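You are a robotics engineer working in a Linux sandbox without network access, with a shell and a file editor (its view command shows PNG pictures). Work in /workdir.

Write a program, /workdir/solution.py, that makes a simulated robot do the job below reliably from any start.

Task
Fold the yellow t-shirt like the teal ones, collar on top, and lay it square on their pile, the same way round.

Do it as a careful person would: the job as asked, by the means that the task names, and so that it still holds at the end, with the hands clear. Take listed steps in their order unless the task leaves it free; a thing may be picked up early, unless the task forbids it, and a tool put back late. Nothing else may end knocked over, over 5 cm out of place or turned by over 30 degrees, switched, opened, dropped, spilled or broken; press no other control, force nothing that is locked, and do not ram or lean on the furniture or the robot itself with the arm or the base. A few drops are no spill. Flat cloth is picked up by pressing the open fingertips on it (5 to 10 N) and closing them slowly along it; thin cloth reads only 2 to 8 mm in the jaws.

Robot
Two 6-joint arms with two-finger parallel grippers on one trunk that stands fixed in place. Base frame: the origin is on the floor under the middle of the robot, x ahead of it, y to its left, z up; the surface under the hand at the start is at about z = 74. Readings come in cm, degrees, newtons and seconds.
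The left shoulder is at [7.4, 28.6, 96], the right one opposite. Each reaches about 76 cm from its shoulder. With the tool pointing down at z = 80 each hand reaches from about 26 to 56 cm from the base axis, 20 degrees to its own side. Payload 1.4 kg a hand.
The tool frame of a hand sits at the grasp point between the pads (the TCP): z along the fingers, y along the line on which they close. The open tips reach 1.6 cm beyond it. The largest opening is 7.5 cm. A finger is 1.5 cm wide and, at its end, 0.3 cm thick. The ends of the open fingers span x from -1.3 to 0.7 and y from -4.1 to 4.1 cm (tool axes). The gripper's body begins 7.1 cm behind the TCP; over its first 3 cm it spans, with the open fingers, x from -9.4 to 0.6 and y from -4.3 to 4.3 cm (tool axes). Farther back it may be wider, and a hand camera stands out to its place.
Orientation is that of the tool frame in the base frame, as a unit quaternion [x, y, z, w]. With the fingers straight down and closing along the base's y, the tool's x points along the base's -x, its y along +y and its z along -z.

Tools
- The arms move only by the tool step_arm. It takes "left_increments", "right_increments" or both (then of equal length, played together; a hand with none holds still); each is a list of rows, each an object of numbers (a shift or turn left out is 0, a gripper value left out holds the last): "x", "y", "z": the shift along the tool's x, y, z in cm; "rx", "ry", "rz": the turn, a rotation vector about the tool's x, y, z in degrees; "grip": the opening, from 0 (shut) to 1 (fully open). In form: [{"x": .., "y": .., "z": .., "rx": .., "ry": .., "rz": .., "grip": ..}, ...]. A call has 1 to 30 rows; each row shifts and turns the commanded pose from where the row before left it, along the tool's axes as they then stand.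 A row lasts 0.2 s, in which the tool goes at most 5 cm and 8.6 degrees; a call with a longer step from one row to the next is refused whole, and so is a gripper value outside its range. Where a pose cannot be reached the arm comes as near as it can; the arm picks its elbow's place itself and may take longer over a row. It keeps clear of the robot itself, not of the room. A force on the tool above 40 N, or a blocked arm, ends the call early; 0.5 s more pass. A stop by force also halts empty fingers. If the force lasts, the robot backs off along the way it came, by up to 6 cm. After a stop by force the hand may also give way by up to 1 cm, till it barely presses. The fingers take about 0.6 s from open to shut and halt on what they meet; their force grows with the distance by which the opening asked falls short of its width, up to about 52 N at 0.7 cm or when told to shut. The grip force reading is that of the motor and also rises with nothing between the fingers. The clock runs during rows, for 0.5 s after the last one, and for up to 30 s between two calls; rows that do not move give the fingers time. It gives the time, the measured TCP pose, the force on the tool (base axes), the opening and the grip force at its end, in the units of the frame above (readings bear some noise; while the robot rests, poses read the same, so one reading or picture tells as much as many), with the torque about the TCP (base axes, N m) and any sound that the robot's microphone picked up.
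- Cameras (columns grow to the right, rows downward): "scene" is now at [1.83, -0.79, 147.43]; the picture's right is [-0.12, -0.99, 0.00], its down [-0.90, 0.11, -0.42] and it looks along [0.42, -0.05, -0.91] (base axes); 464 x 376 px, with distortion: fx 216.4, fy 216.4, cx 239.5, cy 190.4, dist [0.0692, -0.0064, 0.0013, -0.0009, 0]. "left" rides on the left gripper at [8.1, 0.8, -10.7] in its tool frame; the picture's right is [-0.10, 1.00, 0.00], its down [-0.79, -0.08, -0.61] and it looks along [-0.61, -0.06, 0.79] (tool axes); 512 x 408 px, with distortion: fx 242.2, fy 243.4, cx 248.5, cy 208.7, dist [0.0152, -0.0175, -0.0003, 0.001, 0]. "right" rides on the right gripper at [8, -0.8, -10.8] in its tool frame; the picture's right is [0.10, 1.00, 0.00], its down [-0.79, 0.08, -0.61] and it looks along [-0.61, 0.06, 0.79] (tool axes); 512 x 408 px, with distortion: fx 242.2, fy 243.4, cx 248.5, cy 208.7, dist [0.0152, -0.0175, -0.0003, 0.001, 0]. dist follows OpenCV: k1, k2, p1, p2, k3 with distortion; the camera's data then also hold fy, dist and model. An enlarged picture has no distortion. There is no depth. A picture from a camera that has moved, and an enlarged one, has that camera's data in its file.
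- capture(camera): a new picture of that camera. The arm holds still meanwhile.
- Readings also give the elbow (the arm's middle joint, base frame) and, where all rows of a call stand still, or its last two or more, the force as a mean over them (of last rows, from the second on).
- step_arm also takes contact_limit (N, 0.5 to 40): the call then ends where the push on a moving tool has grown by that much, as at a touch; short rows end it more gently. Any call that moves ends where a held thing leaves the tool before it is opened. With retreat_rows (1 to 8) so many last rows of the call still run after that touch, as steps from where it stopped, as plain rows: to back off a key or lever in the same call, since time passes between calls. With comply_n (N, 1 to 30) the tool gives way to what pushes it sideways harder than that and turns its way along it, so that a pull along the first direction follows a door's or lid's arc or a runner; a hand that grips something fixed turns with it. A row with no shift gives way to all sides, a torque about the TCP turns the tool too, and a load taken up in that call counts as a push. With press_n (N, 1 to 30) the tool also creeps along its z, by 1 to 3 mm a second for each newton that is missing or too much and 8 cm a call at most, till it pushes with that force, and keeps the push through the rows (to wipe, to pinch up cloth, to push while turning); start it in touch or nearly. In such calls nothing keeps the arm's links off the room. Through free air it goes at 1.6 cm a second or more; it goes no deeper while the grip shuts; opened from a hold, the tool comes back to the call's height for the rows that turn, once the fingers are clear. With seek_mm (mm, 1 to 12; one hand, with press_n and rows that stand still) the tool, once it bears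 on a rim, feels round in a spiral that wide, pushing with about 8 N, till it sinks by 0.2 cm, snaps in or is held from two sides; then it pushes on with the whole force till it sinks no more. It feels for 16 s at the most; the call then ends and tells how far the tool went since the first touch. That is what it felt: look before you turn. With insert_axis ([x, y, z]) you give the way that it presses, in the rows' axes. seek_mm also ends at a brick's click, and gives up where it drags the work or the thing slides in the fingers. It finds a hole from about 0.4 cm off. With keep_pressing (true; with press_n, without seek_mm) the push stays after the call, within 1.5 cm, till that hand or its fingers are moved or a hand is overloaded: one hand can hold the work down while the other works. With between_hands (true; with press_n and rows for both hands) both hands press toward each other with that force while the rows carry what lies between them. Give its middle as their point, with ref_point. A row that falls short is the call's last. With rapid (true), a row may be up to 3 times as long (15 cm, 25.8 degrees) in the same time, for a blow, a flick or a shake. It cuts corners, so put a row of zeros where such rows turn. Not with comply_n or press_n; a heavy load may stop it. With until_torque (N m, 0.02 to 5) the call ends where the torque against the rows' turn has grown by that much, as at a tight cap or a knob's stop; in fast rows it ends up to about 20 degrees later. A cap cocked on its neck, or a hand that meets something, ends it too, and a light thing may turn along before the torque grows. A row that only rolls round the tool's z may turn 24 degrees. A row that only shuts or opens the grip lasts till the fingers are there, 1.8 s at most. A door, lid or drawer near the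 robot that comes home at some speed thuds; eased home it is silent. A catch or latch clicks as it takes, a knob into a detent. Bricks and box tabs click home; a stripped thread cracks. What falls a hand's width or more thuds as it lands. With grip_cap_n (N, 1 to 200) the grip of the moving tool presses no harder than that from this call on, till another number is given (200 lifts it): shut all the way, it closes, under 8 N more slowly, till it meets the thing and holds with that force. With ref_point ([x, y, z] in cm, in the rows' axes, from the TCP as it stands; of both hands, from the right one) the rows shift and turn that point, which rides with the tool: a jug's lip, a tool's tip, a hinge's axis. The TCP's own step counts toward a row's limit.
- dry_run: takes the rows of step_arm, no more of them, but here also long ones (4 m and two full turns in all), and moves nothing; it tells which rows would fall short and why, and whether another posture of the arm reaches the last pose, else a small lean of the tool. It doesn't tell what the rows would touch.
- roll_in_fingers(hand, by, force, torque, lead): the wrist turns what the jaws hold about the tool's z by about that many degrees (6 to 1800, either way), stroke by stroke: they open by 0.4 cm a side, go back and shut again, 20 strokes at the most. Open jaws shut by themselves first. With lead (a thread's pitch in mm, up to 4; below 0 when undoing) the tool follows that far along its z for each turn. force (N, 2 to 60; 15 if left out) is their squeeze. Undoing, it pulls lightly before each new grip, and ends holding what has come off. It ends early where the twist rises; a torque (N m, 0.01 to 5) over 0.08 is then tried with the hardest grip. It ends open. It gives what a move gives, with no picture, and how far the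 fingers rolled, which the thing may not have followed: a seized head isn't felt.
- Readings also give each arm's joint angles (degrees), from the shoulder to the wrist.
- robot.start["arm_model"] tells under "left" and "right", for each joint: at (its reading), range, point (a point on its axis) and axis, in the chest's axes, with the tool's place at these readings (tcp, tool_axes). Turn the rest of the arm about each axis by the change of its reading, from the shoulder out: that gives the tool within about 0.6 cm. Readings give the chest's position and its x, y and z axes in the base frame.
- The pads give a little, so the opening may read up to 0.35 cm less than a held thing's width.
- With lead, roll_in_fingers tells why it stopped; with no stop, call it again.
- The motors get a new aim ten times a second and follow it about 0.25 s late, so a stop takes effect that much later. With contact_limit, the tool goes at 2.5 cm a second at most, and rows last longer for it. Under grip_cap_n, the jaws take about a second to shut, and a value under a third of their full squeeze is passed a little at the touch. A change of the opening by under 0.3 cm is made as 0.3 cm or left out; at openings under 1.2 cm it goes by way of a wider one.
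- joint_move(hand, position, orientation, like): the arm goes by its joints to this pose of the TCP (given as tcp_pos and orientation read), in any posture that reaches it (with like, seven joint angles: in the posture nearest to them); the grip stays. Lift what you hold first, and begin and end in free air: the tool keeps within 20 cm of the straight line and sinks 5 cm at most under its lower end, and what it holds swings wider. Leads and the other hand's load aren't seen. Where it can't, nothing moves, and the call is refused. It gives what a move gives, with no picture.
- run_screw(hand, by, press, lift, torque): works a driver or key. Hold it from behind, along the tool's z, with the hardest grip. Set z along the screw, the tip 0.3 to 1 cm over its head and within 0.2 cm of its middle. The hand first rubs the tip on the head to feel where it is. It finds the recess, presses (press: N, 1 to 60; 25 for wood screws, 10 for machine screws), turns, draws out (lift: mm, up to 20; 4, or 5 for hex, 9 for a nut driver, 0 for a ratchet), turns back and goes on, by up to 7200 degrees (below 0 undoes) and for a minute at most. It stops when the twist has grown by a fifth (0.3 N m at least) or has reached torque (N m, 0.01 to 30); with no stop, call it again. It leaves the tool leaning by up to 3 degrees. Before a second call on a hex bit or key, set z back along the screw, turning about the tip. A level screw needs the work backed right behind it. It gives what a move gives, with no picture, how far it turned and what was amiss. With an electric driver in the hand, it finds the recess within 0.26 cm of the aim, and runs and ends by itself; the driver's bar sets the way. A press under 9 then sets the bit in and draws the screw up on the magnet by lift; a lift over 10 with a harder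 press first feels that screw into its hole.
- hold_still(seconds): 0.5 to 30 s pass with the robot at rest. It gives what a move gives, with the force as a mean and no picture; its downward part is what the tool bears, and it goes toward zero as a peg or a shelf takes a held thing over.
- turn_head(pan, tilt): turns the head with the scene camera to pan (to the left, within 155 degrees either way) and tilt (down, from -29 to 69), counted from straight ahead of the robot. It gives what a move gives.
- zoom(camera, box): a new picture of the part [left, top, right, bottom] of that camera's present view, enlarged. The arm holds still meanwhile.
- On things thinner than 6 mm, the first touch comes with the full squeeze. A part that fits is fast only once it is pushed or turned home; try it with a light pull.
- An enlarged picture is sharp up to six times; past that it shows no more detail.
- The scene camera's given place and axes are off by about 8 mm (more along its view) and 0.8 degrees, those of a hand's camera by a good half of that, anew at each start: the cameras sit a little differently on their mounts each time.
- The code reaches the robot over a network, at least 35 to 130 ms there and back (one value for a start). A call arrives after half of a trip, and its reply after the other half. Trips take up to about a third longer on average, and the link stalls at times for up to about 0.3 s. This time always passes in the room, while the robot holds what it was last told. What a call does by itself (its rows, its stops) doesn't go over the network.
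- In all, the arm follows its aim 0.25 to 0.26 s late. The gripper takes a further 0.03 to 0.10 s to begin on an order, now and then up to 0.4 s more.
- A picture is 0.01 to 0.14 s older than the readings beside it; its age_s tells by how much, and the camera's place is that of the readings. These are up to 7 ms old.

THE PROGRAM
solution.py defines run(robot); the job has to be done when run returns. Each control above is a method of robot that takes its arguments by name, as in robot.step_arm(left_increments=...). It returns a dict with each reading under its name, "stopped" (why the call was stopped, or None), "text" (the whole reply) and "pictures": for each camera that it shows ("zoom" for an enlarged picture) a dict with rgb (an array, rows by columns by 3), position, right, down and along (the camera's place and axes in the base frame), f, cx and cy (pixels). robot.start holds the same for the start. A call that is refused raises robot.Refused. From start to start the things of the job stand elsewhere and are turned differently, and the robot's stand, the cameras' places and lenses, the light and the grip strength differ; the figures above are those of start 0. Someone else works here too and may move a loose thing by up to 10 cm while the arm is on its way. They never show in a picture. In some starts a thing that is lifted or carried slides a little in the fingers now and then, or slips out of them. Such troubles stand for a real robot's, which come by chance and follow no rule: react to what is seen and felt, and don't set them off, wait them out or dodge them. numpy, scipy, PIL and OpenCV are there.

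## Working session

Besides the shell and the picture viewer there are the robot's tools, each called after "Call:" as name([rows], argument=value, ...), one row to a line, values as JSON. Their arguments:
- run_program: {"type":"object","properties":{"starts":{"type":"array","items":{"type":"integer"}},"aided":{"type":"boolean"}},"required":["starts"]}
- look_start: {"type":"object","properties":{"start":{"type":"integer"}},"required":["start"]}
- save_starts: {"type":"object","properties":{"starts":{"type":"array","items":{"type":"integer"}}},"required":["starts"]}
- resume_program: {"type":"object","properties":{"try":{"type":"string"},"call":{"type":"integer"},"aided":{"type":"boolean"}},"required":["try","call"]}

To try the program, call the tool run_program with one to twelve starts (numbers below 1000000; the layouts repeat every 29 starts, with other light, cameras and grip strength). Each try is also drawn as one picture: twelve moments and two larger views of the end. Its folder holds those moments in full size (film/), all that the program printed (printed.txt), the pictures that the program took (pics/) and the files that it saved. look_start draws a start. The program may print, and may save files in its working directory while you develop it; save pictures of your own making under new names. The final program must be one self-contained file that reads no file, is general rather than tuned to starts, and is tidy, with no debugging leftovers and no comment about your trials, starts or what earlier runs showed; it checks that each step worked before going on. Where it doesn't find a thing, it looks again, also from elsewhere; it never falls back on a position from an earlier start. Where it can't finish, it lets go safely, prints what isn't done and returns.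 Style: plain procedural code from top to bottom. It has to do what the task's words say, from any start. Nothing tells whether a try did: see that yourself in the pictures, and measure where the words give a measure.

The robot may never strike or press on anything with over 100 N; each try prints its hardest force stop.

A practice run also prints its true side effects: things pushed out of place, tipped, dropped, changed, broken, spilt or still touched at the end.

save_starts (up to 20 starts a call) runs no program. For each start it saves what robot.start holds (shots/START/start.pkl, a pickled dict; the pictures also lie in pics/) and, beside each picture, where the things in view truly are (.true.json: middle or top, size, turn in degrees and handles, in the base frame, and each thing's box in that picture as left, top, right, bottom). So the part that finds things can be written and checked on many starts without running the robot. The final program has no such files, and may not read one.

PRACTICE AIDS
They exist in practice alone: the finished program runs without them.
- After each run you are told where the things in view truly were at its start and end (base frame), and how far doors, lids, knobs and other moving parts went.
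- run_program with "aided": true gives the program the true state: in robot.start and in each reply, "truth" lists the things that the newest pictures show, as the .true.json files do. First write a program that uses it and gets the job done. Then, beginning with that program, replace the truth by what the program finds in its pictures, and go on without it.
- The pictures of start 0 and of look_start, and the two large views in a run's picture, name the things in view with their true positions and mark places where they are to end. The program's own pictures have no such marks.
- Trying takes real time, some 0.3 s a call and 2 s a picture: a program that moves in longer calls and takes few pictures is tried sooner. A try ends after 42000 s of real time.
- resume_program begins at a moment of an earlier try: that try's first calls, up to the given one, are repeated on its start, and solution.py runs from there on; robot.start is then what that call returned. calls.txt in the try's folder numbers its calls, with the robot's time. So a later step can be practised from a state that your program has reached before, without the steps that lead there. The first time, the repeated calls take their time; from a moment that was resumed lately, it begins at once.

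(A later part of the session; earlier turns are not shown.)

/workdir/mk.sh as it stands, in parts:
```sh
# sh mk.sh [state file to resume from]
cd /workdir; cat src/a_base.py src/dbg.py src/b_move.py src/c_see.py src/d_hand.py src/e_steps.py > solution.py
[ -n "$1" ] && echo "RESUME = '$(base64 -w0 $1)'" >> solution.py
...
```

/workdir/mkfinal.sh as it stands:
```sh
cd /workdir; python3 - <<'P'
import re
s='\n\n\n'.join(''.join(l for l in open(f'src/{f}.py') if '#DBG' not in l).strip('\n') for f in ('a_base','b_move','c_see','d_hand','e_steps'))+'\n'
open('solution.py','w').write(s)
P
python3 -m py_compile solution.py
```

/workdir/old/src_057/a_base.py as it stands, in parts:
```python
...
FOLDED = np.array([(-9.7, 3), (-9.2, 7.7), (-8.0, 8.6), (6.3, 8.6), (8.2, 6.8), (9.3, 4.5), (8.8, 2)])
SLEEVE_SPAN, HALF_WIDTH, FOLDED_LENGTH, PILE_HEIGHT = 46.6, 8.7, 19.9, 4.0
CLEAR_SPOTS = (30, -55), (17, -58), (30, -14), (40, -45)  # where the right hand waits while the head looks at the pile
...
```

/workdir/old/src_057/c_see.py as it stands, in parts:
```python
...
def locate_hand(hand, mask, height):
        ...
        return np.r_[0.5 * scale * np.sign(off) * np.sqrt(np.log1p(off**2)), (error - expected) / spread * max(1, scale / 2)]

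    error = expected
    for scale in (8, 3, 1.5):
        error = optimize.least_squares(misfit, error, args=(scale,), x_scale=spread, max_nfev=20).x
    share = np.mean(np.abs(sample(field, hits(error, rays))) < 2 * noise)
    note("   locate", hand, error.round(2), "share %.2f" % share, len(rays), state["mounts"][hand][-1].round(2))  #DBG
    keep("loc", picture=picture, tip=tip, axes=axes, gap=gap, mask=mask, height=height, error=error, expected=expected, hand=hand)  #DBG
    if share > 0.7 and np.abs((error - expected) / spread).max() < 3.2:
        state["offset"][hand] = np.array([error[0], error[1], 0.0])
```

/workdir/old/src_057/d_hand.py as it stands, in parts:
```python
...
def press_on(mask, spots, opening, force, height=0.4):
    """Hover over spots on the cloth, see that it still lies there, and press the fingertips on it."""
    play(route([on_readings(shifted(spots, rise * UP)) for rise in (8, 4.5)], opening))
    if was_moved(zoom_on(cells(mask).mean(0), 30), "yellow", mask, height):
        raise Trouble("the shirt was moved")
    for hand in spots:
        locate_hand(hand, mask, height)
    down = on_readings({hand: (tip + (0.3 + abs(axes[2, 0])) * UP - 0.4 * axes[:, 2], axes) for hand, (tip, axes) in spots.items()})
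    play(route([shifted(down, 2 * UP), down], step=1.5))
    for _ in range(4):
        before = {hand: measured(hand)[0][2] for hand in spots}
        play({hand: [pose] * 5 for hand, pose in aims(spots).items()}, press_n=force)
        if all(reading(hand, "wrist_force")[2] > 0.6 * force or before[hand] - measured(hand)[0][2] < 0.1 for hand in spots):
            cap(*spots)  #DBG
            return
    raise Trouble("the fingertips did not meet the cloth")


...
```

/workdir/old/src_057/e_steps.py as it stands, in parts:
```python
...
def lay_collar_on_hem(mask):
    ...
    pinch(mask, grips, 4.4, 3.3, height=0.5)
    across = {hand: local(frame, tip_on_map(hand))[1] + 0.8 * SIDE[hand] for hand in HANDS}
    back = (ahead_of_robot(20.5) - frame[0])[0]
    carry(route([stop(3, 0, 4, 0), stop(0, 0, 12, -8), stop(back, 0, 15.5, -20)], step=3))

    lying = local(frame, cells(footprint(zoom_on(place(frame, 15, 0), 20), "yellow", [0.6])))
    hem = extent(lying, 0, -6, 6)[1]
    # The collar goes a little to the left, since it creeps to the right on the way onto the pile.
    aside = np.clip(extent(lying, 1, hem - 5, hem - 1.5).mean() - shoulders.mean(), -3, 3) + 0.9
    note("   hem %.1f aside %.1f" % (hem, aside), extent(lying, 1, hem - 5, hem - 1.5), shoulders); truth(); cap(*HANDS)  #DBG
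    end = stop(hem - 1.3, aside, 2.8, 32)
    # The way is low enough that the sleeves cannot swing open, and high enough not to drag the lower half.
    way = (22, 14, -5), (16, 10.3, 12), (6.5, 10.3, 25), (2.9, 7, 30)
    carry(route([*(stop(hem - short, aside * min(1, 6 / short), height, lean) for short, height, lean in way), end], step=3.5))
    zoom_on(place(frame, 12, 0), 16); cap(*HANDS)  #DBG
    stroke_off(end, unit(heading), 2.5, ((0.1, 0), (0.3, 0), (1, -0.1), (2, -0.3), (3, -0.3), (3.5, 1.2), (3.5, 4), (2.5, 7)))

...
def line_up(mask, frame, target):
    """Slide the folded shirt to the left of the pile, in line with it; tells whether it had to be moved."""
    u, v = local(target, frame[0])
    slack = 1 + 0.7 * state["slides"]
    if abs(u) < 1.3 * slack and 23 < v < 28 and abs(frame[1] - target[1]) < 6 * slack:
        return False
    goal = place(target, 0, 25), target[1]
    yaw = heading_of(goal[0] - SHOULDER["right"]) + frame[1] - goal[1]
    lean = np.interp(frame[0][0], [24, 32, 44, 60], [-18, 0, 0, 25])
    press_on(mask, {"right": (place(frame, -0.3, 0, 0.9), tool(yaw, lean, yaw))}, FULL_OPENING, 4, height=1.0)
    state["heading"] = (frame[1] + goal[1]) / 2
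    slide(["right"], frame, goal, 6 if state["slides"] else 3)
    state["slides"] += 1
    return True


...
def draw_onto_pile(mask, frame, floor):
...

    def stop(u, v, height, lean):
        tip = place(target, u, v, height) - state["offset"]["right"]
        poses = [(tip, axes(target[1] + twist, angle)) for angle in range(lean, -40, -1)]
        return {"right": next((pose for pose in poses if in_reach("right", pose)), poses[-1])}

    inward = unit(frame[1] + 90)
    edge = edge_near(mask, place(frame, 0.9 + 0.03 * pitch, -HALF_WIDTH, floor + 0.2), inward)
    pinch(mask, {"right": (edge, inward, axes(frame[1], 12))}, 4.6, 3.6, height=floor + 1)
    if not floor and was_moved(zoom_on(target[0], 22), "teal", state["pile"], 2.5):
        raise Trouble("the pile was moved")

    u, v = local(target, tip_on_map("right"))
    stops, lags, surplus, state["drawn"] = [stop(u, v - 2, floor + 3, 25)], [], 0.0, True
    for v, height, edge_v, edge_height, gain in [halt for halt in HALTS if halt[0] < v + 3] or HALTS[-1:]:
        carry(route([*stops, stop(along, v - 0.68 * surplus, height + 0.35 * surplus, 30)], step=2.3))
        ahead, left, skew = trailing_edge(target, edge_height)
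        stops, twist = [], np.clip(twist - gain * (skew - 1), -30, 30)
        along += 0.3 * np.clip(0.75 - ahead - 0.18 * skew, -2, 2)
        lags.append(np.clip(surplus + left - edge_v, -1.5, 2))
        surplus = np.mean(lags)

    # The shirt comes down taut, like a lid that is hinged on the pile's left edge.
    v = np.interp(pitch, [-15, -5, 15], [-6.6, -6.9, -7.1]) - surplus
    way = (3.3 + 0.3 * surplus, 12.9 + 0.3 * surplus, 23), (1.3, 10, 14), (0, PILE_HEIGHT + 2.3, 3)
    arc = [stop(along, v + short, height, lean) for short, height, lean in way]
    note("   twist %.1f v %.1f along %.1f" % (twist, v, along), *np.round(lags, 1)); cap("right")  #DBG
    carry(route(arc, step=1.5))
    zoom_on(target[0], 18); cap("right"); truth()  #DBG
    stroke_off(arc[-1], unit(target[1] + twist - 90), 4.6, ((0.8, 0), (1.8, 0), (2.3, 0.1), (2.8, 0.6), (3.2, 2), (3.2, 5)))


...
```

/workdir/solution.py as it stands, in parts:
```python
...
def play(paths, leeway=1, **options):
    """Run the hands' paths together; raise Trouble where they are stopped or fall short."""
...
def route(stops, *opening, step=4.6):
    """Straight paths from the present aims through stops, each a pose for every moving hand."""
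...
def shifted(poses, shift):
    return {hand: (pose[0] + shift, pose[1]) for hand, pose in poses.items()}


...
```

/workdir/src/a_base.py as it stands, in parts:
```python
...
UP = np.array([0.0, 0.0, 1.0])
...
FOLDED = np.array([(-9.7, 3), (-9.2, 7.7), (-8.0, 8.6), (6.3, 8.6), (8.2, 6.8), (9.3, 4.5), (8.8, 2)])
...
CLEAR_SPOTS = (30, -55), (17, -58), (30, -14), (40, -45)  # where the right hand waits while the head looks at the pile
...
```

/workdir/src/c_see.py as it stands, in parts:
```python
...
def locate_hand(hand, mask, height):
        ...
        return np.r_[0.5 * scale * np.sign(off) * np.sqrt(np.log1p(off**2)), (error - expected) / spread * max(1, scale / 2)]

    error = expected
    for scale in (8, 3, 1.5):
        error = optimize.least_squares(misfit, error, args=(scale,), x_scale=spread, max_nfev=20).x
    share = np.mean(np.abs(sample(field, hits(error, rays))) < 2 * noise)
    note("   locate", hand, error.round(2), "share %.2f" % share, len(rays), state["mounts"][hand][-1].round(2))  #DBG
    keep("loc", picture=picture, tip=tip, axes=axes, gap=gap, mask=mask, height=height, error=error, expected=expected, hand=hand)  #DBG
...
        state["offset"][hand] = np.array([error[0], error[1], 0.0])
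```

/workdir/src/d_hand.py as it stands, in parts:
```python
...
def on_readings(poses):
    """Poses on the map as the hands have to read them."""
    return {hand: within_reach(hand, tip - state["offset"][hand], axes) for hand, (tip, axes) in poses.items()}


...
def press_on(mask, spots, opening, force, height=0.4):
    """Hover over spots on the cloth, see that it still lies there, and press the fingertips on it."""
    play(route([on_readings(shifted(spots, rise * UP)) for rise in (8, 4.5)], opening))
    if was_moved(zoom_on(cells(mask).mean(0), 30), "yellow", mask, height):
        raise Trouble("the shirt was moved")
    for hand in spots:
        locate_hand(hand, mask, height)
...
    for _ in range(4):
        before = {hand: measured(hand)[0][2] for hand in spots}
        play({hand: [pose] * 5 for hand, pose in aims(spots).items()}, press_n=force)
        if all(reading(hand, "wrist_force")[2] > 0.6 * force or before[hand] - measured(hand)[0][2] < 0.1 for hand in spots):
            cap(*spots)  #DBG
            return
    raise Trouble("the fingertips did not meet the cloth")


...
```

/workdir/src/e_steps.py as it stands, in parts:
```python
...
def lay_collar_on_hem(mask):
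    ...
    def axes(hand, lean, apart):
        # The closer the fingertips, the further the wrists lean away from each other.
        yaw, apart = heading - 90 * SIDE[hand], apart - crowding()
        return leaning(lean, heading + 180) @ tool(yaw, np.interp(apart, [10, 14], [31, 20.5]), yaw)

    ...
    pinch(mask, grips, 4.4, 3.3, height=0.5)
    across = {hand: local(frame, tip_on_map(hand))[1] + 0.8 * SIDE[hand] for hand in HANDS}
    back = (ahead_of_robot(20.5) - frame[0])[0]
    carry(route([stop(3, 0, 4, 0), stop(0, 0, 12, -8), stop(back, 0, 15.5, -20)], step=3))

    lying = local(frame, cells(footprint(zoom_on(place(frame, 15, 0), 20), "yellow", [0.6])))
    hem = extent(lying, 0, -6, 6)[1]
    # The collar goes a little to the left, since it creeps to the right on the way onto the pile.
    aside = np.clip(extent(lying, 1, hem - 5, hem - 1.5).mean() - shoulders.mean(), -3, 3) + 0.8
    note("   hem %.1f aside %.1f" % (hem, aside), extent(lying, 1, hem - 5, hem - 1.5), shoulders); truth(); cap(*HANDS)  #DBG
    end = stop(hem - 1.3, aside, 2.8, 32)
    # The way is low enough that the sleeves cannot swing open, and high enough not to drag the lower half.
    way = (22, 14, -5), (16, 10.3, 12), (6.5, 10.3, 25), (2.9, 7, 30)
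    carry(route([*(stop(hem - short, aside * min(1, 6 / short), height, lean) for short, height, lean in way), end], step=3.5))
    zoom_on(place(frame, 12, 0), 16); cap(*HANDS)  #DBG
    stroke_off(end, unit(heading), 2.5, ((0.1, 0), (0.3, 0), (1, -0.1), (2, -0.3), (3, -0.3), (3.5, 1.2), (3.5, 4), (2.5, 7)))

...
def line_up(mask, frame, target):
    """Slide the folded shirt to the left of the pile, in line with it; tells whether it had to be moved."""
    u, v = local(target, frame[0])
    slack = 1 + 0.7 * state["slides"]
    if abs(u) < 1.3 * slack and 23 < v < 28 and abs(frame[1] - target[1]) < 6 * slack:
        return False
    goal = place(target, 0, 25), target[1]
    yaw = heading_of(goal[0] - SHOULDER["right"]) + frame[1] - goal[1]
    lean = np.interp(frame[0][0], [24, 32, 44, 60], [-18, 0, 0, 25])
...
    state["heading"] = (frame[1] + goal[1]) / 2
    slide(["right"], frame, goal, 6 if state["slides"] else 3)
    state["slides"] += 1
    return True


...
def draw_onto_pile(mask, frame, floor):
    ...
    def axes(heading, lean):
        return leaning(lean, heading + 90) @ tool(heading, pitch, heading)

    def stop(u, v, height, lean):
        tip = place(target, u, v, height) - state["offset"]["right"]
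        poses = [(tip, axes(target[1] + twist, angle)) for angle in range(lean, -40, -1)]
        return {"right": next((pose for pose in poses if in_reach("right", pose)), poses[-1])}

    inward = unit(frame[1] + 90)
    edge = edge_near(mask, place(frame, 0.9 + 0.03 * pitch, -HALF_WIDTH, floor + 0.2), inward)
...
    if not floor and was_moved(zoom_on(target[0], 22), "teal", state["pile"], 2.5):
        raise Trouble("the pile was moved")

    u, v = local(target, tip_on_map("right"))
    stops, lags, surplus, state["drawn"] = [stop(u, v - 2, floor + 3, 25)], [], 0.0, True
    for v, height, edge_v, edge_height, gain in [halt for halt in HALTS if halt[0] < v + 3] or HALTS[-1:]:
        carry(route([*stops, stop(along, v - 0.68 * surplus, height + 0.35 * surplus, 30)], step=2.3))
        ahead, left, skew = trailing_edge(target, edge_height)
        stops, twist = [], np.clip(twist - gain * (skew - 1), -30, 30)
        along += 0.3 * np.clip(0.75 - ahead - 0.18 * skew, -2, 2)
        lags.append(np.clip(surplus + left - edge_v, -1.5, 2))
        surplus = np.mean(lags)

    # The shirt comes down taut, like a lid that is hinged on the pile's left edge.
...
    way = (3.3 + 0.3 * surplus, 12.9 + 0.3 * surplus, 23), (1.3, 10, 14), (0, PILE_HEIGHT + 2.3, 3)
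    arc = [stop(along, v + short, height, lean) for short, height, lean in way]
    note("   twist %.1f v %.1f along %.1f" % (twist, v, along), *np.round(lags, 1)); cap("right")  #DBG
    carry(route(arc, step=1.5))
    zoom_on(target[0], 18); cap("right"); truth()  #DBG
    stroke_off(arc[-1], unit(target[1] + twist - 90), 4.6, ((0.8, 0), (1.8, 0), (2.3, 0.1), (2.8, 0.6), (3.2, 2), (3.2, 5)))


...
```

```bash
cd /workdir; cp -r src old/src_057; python3 - <<'P'
def sub(f,a,b):
    s=open(f).read(); assert s.count(a)==1,(f,a,s.count(a)); open(f,'w').write(s.replace(a,b))
sub('src/a_base.py','46.6, 8.7, 19.9','46.6, 8.8, 19.9')
sub('src/e_steps.py','-3, 3) + 0.9','-3, 3) + 0.8')
sub('src/e_steps.py','[-6.6, -6.9, -7.1]','[-6.5, -6.8, -7.0]')
sub('src/e_steps.py','FULL_OPENING, 4, height=1.0)','FULL_OPENING, 4, height=1.4)')
sub('src/e_steps.py','height=floor + 1)','height=floor + 1.4)')
sub('src/c_see.py','''    if share > 0.7 and np.abs((error - expected) / spread).max() < 3.2:
''','''    # The fitted height is not judged, since it also takes up the unknown thickness of the cloth.
    if share > 0.7 and np.abs(np.delete((error - expected) / spread, 2)).max() < 3.2:
''')
sub('src/d_hand.py','''    down = on_readings({hand: (tip + (0.3 + abs(axes[2, 0])) * UP - 0.4 * axes[:, 2], axes) for hand, (tip, axes) in spots.items()})
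    play(route([shifted(down, 2 * UP), down], step=1.5))
''','''    down = {hand: (tip + (0.3 + abs(axes[2, 0])) * UP - 0.4 * axes[:, 2], axes) for hand, (tip, axes) in spots.items()}
    play(route([on_readings(shifted(down, rise * UP)) for rise in (1.5, 0)], step=0.6))
''')
P
sh mkfinal.sh; diff old/solution_054.py solution.py; cp solution.py old/solution_058.py; cp -r src old/src_058
```

```text
21c21
< SLEEVE_SPAN, HALF_WIDTH, FOLDED_LENGTH, PILE_HEIGHT = 46.6, 9.0, 19.9, 4.0
---
> SLEEVE_SPAN, HALF_WIDTH, FOLDED_LENGTH, PILE_HEIGHT = 46.6, 8.8, 19.9, 4.0
456c456,457
<     if share > 0.7 and np.abs((error - expected) / spread).max() < 3.2:
---
>     # The fitted height is not judged, since it also takes up the unknown thickness of the cloth.
>     if share > 0.7 and np.abs(np.delete((error - expected) / spread, 2)).max() < 3.2:
484,486c485,487
<     down = on_readings({hand: (tip + (0.3 + abs(axes[2, 0])) * UP, axes) for hand, (tip, axes) in spots.items()})
<     play(route([shifted(down, 2 * UP), down], step=1.5))
<     for _ in range(3):
---
>     down = {hand: (tip + (0.3 + abs(axes[2, 0])) * UP - 0.4 * axes[:, 2], axes) for hand, (tip, axes) in spots.items()}
>     play(route([on_readings(shifted(down, rise * UP)) for rise in (1.5, 0)], step=0.6))
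>     for _ in range(4):
488c489
<         play({hand: [pose] * 3 for hand, pose in aims(spots).items()}, press_n=force)
---
>         play({hand: [pose] * 5 for hand, pose in aims(spots).items()}, press_n=force)
725c726
<     press_on(mask, {"right": (place(frame, -0.3, 0, 0.9), tool(yaw, lean, yaw))}, FULL_OPENING, 4, height=1.0)
---
>     press_on(mask, {"right": (place(frame, -0.3, 0, 0.9), tool(yaw, lean, yaw))}, FULL_OPENING, 4, height=1.4)
758c759
<     pinch(mask, {"right": (edge, inward, axes(frame[1], 12))}, 4.6, 3.6, height=floor + 1)
---
>     pinch(mask, {"right": (edge, inward, axes(frame[1], 12))}, 4.6, 3.6, height=floor + 1.4)
769c770
<         lags.append(np.clip(surplus + left - edge_v, -1.2, 2))
---
>         lags.append(np.clip(surplus + left - edge_v, -1.5, 2))
773c774
<     v = np.interp(pitch, [-15, -5, 15], [-6.4, -6.7, -6.9]) - surplus
---
>     v = np.interp(pitch, [-15, -5, 15], [-6.5, -6.8, -7.0]) - surplus
```

```bash
cd /workdir; cmp solution.py old/solution_058.py && echo same; grep -c -E "DBG|note\(|truth|keep\(" solution.py; ls runs | grep -E "start3(4[5-9]|[5-9][0-9])$" | wc -l
```

```text
same
0
0
```

Call:
run_program(starts=[345,346,347,348,349,350,351,352,353,354,355,356])

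```text
start 345: the program ran to its end; ended at 153 s after 123 calls; force stops 0; side effects: none; picture: runs/058_start345/film.png
truly, at the start (base frame, cm): yellow t-shirt middle [40.6, 8.9, 74.2], its own corners (two of the hem, then the upper outer ends) [[23.8, -10.2, 74.2], [17.3, 19.2, 74.2], [45.5, 33.5, 74.3], [55.4, -11.4, 74.3]], the middle of its top edge [58.2, 12.8, 74.2], 100% lying open; folded teal t-shirt middle [26.3, -28.8, 77.0], turned -87.0 degrees; folded teal t-shirt middle [25.7, -28.4, 75.0], turned -90.0 degrees
truly, at the end (base frame, cm): yellow t-shirt middle [26.0, -28.4, 79.4], its own corners (two of the hem, then the upper outer ends) [[33.5, -22.4, 78.7], [33.4, -33.3, 78.8], [28.7, -24.1, 80.2], [30.9, -29.1, 78.5]], the middle of its top edge [35.3, -28.5, 78.2], 27% lying open; folded teal t-shirt middle [26.3, -28.8, 77.0], turned -87.0 degrees; folded teal t-shirt middle [25.7, -28.4, 75.0], turned -90.0 degrees

start 346: the program ran to its end; ended at 143 s after 112 calls; force stops 0; side effects: none; picture: runs/058_start346/film.png
truly, at the start (base frame, cm): yellow t-shirt middle [43.2, 0.5, 74.2], its own corners (two of the hem, then the upper outer ends) [[22.8, -14.8, 74.2], [22.5, 15.3, 74.2], [53.1, 23.6, 74.3], [53.5, -22.4, 74.3]], the middle of its top edge [61.2, 0.7, 74.2], 100% lying open; folded teal t-shirt middle [40.6, -44.7, 77.0], turned -52.0 degrees; folded teal t-shirt middle [39.6, -45.3, 75.0], turned -55.0 degrees
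truly, at the end (base frame, cm): yellow t-shirt middle [39.5, -45.2, 79.4], its own corners (two of the hem, then the upper outer ends) [[41.9, -35.7, 78.7], [47.8, -46.6, 78.6], [40.3, -39.4, 79.3], [43.6, -44.3, 79.2]], the middle of its top edge [46.8, -39.0, 78.2], 29% lying open; folded teal t-shirt middle [40.6, -44.7, 77.0], turned -52.0 degrees; folded teal t-shirt middle [39.6, -45.3, 75.0], turned -55.0 degrees

start 347: the program ran to its end; ended at 147 s after 121 calls; force stops 0; side effects: none; picture: runs/058_start347/film.png
truly, at the start (base frame, cm): yellow t-shirt middle [40.1, 0.4, 74.2], its own corners (two of the hem, then the upper outer ends) [[17.6, -11.5, 74.2], [22.0, 18.3, 74.2], [53.4, 21.7, 74.3], [46.7, -23.8, 74.3]], the middle of its top edge [57.9, -2.2, 74.2], 100% lying open; folded teal t-shirt middle [30.4, -46.1, 77.0], turned -116.0 degrees; folded teal t-shirt middle [29.6, -45.5, 75.0], turned -119.0 degrees
truly, at the end (base frame, cm): yellow t-shirt middle [29.1, -45.1, 79.4], its own corners (two of the hem, then the upper outer ends) [[38.6, -43.8, 78.7], [31.9, -53.7, 78.6], [33.8, -43.7, 80.4], [31.6, -44.4, 78.5]], the middle of its top edge [36.7, -50.8, 78.2], 28% lying open; folded teal t-shirt middle [30.4, -46.1, 77.0], turned -116.0 degrees; folded teal t-shirt middle [29.6, -45.5, 75.0], turned -119.0 degrees

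start 348: the program ran to its end; ended at 152 s after 122 calls; force stops 0; side effects: none; picture: runs/058_start348/film.png
truly, at the start (base frame, cm): yellow t-shirt middle [38.7, -2.0, 74.2], its own corners (two of the hem, then the upper outer ends) [[19.0, -18.1, 74.2], [17.4, 11.9, 74.2], [47.5, 21.5, 74.3], [50.0, -24.4, 74.3]], the middle of its top edge [56.7, -1.0, 74.2], 100% lying open; folded teal t-shirt middle [31.7, -46.2, 77.0], turned -122.0 degrees; folded teal t-shirt middle [30.9, -45.1, 75.0], turned -125.0 degrees
truly, at the end (base frame, cm): yellow t-shirt middle [30.1, -45.6, 79.5], its own corners (two of the hem, then the upper outer ends) [[38.2, -45.4, 78.6], [33.4, -52.8, 78.9], [34.0, -45.4, 80.7], [35.0, -42.4, 80.0]], the middle of its top edge [38.2, -51.7, 78.5], 28% lying open; folded teal t-shirt middle [31.7, -46.2, 77.0], turned -122.0 degrees; folded teal t-shirt middle [30.9, -45.1, 75.0], turned -125.0 degrees

start 349: the program ran to its end; ended at 166 s after 133 calls; force stops 0; side effects: none; picture: runs/058_start349/film.png
truly, at the start (base frame, cm): yellow t-shirt middle [50.5, 0.8, 74.2], its own corners (two of the hem, then the upper outer ends) [[27.2, -9.5, 74.2], [33.7, 19.9, 74.2], [65.2, 21.1, 74.3], [55.4, -23.8, 74.3]], the middle of its top edge [68.1, -3.0, 74.2], 100% lying open; folded teal t-shirt middle [42.3, -39.5, 77.0], turned -100.0 degrees; folded teal t-shirt middle [41.6, -39.0, 75.0], turned -102.0 degrees
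truly, at the end (base frame, cm): yellow t-shirt middle [41.5, -39.0, 79.3], its own corners (two of the hem, then the upper outer ends) [[51.0, -35.4, 78.8], [46.6, -46.9, 78.6], [46.3, -37.3, 79.0], [43.3, -39.5, 78.6]], the middle of its top edge [50.2, -42.0, 78.6], 29% lying open; folded teal t-shirt middle [42.3, -39.5, 77.0], turned -100.0 degrees; folded teal t-shirt middle [41.6, -39.0, 75.0], turned -102.0 degrees

start 350: the program ran to its end; ended at 149 s after 124 calls; force stops 0; side effects: none; picture: runs/058_start350/film.png
truly, at the start (base frame, cm): yellow t-shirt middle [41.2, -5.8, 74.2], its own corners (two of the hem, then the upper outer ends) [[20.8, -21.0, 74.2], [20.6, 9.1, 74.2], [51.1, 17.3, 74.3], [51.4, -28.8, 74.3]], the middle of its top edge [59.2, -5.7, 74.2], 100% lying open; folded teal t-shirt middle [36.0, -45.9, 77.0], turned -106.0 degrees; folded teal t-shirt middle [35.2, -45.4, 75.0], turned -109.0 degrees
truly, at the end (base frame, cm): yellow t-shirt middle [34.6, -45.4, 79.4], its own corners (two of the hem, then the upper outer ends) [[43.1, -42.0, 78.7], [37.9, -53.4, 78.7], [39.2, -43.8, 79.1], [38.2, -48.5, 78.5]], the middle of its top edge [43.7, -48.6, 78.2], 28% lying open; folded teal t-shirt middle [36.0, -46.0, 77.0], turned -106.0 degrees; folded teal t-shirt middle [35.2, -45.4, 75.0], turned -109.0 degrees

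start 351: the program ran to its end; ended at 152 s after 122 calls; force stops 0; side effects: none; picture: runs/058_start351/film.png
truly, at the start (base frame, cm): yellow t-shirt middle [41.1, 6.2, 74.2], its own corners (two of the hem, then the upper outer ends) [[19.5, -7.3, 74.2], [21.8, 22.8, 74.2], [52.9, 28.5, 74.3], [49.5, -17.5, 74.3]], the middle of its top edge [59.0, 4.9, 74.2], 100% lying open; folded teal t-shirt middle [33.9, -37.9, 77.0], turned -111.0 degrees; folded teal t-shirt middle [33.1, -37.3, 75.0], turned -114.0 degrees
truly, at the end (base frame, cm): yellow t-shirt middle [32.8, -37.1, 79.5], its own corners (two of the hem, then the upper outer ends) [[41.8, -34.5, 78.7], [37.5, -45.3, 79.3], [37.0, -36.8, 78.6], [36.3, -34.1, 78.5]], the middle of its top edge [41.5, -40.9, 78.2], 28% lying open; folded teal t-shirt middle [33.9, -37.9, 77.0], turned -111.0 degrees; folded teal t-shirt middle [33.1, -37.3, 75.0], turned -114.0 degrees

start 352: the program ran to its end; ended at 156 s after 123 calls; force stops 0; side effects: none; picture: runs/058_start352/film.png
truly, at the start (base frame, cm): yellow t-shirt middle [41.0, 9.3, 74.2], its own corners (two of the hem, then the upper outer ends) [[19.1, -3.6, 74.2], [22.1, 26.4, 74.2], [53.3, 31.2, 74.3], [48.7, -14.6, 74.3]], the middle of its top edge [58.9, 7.5, 74.2], 100% lying open; folded teal t-shirt middle [33.3, -35.0, 77.0], turned -92.0 degrees; folded teal t-shirt middle [32.7, -34.6, 75.0], turned -95.0 degrees
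truly, at the end (base frame, cm): yellow t-shirt middle [32.8, -35.6, 79.4], its own corners (two of the hem, then the upper outer ends) [[41.1, -30.5, 78.7], [38.7, -42.6, 78.7], [36.5, -34.7, 78.6], [32.0, -29.4, 79.2]], the middle of its top edge [42.4, -34.7, 78.2], 29% lying open; folded teal t-shirt middle [33.2, -36.5, 77.0], turned -95.0 degrees; folded teal t-shirt middle [32.7, -34.8, 75.0], turned -95.0 degrees

start 353: the program ran to its end; ended at 147 s after 123 calls; force stops 0; side effects: none; picture: runs/058_start353/film.png
truly, at the start (base frame, cm): yellow t-shirt middle [41.9, -0.3, 74.2], its own corners (two of the hem, then the upper outer ends) [[18.2, -9.7, 74.2], [25.8, 19.4, 74.2], [57.5, 19.4, 74.3], [45.8, -25.2, 74.3]], the middle of its top edge [59.3, -4.9, 74.2], 100% lying open; folded teal t-shirt middle [31.3, -44.4, 77.0], turned -92.0 degrees; folded teal t-shirt middle [30.7, -44.0, 75.0], turned -95.0 degrees
truly, at the end (base frame, cm): yellow t-shirt middle [30.3, -43.4, 79.3], its own corners (two of the hem, then the upper outer ends) [[38.3, -38.4, 78.6], [35.4, -50.3, 78.6], [34.5, -39.3, 79.8], [34.4, -45.5, 78.8]], the middle of its top edge [40.0, -45.2, 78.2], 28% lying open; folded teal t-shirt middle [31.3, -44.4, 77.0], turned -92.0 degrees; folded teal t-shirt middle [30.7, -44.0, 75.0], turned -95.0 degrees

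start 354: the program ran to its end; ended at 156 s after 122 calls; force stops 0; side effects: none; picture: runs/058_start354/film.png
truly, at the start (base frame, cm): yellow t-shirt middle [50.0, -5.0, 74.2], its own corners (two of the hem, then the upper outer ends) [[27.2, -16.3, 74.2], [32.3, 13.3, 74.2], [63.9, 16.0, 74.3], [56.0, -29.4, 74.3]], the middle of its top edge [67.7, -8.1, 74.2], 100% lying open; folded teal t-shirt middle [44.4, -46.3, 77.0], turned -61.0 degrees; folded teal t-shirt middle [43.5, -46.2, 75.0], turned -63.0 degrees
truly, at the end (base frame, cm): yellow t-shirt middle [44.0, -46.4, 79.4], its own corners (two of the hem, then the upper outer ends) [[49.9, -38.8, 78.6], [53.0, -49.3, 78.6], [46.8, -42.3, 80.1], [45.3, -45.4, 78.5]], the middle of its top edge [52.2, -41.8, 78.7], 28% lying open; folded teal t-shirt middle [44.4, -46.3, 77.0], turned -61.0 degrees; folded teal t-shirt middle [43.5, -46.2, 75.0], turned -63.0 degrees

start 355: the program ran to its end; ended at 156 s after 124 calls; force stops 0; side effects: none; picture: runs/058_start355/film.png
truly, at the start (base frame, cm): yellow t-shirt middle [45.2, 4.6, 74.2], its own corners (two of the hem, then the upper outer ends) [[21.7, -5.3, 74.2], [28.7, 24.0, 74.2], [60.3, 24.6, 74.3], [49.7, -20.2, 74.3]], the middle of its top edge [62.7, 0.4, 74.2], 100% lying open; folded teal t-shirt middle [34.1, -33.6, 77.0], turned -83.0 degrees; folded teal t-shirt middle [33.5, -32.9, 75.0], turned -85.0 degrees
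truly, at the end (base frame, cm): yellow t-shirt middle [33.2, -33.6, 79.5], its own corners (two of the hem, then the upper outer ends) [[40.0, -27.5, 78.6], [40.0, -38.0, 78.5], [36.0, -29.4, 80.3], [34.2, -26.6, 79.7]], the middle of its top edge [42.9, -33.4, 78.2], 27% lying open; folded teal t-shirt middle [34.1, -33.6, 77.0], turned -83.0 degrees; folded teal t-shirt middle [33.5, -32.9, 75.0], turned -85.0 degrees

start 356: the program ran to its end; ended at 163 s after 124 calls; force stops 0; side effects: none; picture: runs/058_start356/film.png
truly, at the start (base frame, cm): yellow t-shirt middle [52.4, 12.9, 74.2], its own corners (two of the hem, then the upper outer ends) [[30.2, 0.4, 74.2], [33.8, 30.3, 74.2], [65.1, 34.6, 74.3], [59.7, -11.1, 74.3]], the middle of its top edge [70.3, 10.8, 74.2], 100% lying open; folded teal t-shirt middle [46.3, -34.0, 77.0], turned -105.0 degrees; folded teal t-shirt middle [45.5, -33.4, 75.0], turned -108.0 degrees
truly, at the end (base frame, cm): yellow t-shirt middle [45.4, -33.7, 79.3], its own corners (two of the hem, then the upper outer ends) [[54.6, -31.2, 78.7], [50.9, -40.1, 78.7], [49.9, -31.3, 79.8], [47.4, -35.6, 78.5]], the middle of its top edge [55.0, -35.2, 78.2], 30% lying open; folded teal t-shirt middle [46.3, -34.0, 77.0], turned -105.0 degrees; folded teal t-shirt middle [45.5, -33.4, 75.0], turned -108.0 degrees
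```

```bash
cd /workdir; cat runs/058_*/printed.txt; python3 dev/m.py 058_start345:26.3,-28.8,-87 058_start346:40.6,-44.7,-52 058_start347:30.4,-46.1,-116 058_start348:31.7,-46.2,-122 058_start349:42.3,-39.5,-100 058_start350:36.0,-46.0,-106 058_start351:33.9,-37.9,-111 058_start352:33.2,-36.5,-95 058_start353:31.3,-44.4,-92 058_start354:44.4,-46.3,-61 058_start355:34.1,-33.6,-83 058_start356:46.3,-34.0,-105; cp pics/a.png pics/m58.png
```

```text
058_start345 cam [0.3 0.8 0.2 0.6 0.  0. ] 
   outer u -7.9..10.7 (18.6) v -9.1..8.8 (17.9) | median u -7.6..9.9 (17.6) v -8.8..8.8 (17.5) | turn 0 fill 0.89
058_start346 cam [-0.   0.3  0.6 -0.1 -0.1  0.3] 
   outer u -10.3..9.0 (19.3) v -10.6..8.9 (19.6) | median u -10.1..8.2 (18.4) v -10.4..8.7 (19.1) | turn 2 fill 0.89
058_start347 cam [-0.5  0.7  1.1 -0.2  1.3  0.7] 
   outer u -9.8..9.4 (19.2) v -10.2..8.9 (19.1) | median u -9.7..8.6 (18.2) v -9.2..8.7 (17.9) | turn -2 fill 0.87
058_start348 cam [ 0.3  0.  -0.8 -0.6  0.5  0.9] 
   outer u -9.7..9.6 (19.3) v -10.6..7.8 (18.4) | median u -9.4..8.5 (17.9) v -10.1..7.4 (17.5) | turn -2 fill 0.88
058_start349 cam [-0.7 -0.4  1.3 -0.5  0.1 -0.1] 
   outer u -9.8..9.4 (19.1) v -10.5..9.7 (20.2) | median u -9.6..8.5 (18.1) v -9.2..9.5 (18.8) | turn -3 fill 0.88
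058_start350 cam [-0.3  0.6  1.1  0.2 -0.   0.8] 
   outer u -10.6..8.8 (19.4) v -10.1..8.6 (18.7) | median u -10.5..7.2 (17.8) v -9.8..8.4 (18.1) | turn -4 fill 0.88
058_start351 cam [-0.6 -0.4  0.9 -0.9 -0.   0.3] 
   outer u -9.3..9.7 (19.0) v -9.5..9.3 (18.8) | median u -9.2..8.7 (17.9) v -9.3..9.2 (18.5) | turn 2 fill 0.89
058_start352 cam [-0.1 -0.1  2.   0.3 -0.  -0.7] 
   outer u -9.1..10.6 (19.7) v -9.8..9.4 (19.1) | median u -8.9..9.6 (18.5) v -9.2..9.0 (18.2) | turn 3 fill 0.88
058_start353 cam [-0.5  0.5  0.7 -0.4  0.4 -0.1] 
   outer u -10.0..8.9 (18.9) v -8.0..10.7 (18.7) | median u -9.9..7.9 (17.8) v -7.6..10.5 (18.1) | turn -2 fill 0.89
058_start354 cam [-0.8 -0.2  1.9 -0.6  0.3  0. ] 
   outer u -9.4..9.9 (19.3) v -11.1..8.3 (19.4) | median u -9.1..8.8 (17.9) v -10.5..8.2 (18.7) | turn -6 fill 0.88
058_start355 cam [ 0.4  0.3  0.7  0.2 -0.2 -0.3] 
   outer u -9.8..9.4 (19.2) v -9.9..8.2 (18.1) | median u -9.7..8.7 (18.4) v -9.8..8.1 (17.9) | turn 0 fill 0.91
058_start356 cam [ 0.5 -0.5  0.1 -0.6  0.1 -0.9] 
   outer u -9.2..10.1 (19.2) v -9.9..8.8 (18.8) | median u -9.0..9.1 (18.0) v -9.9..8.7 (18.6) | turn 1 fill 0.89
```

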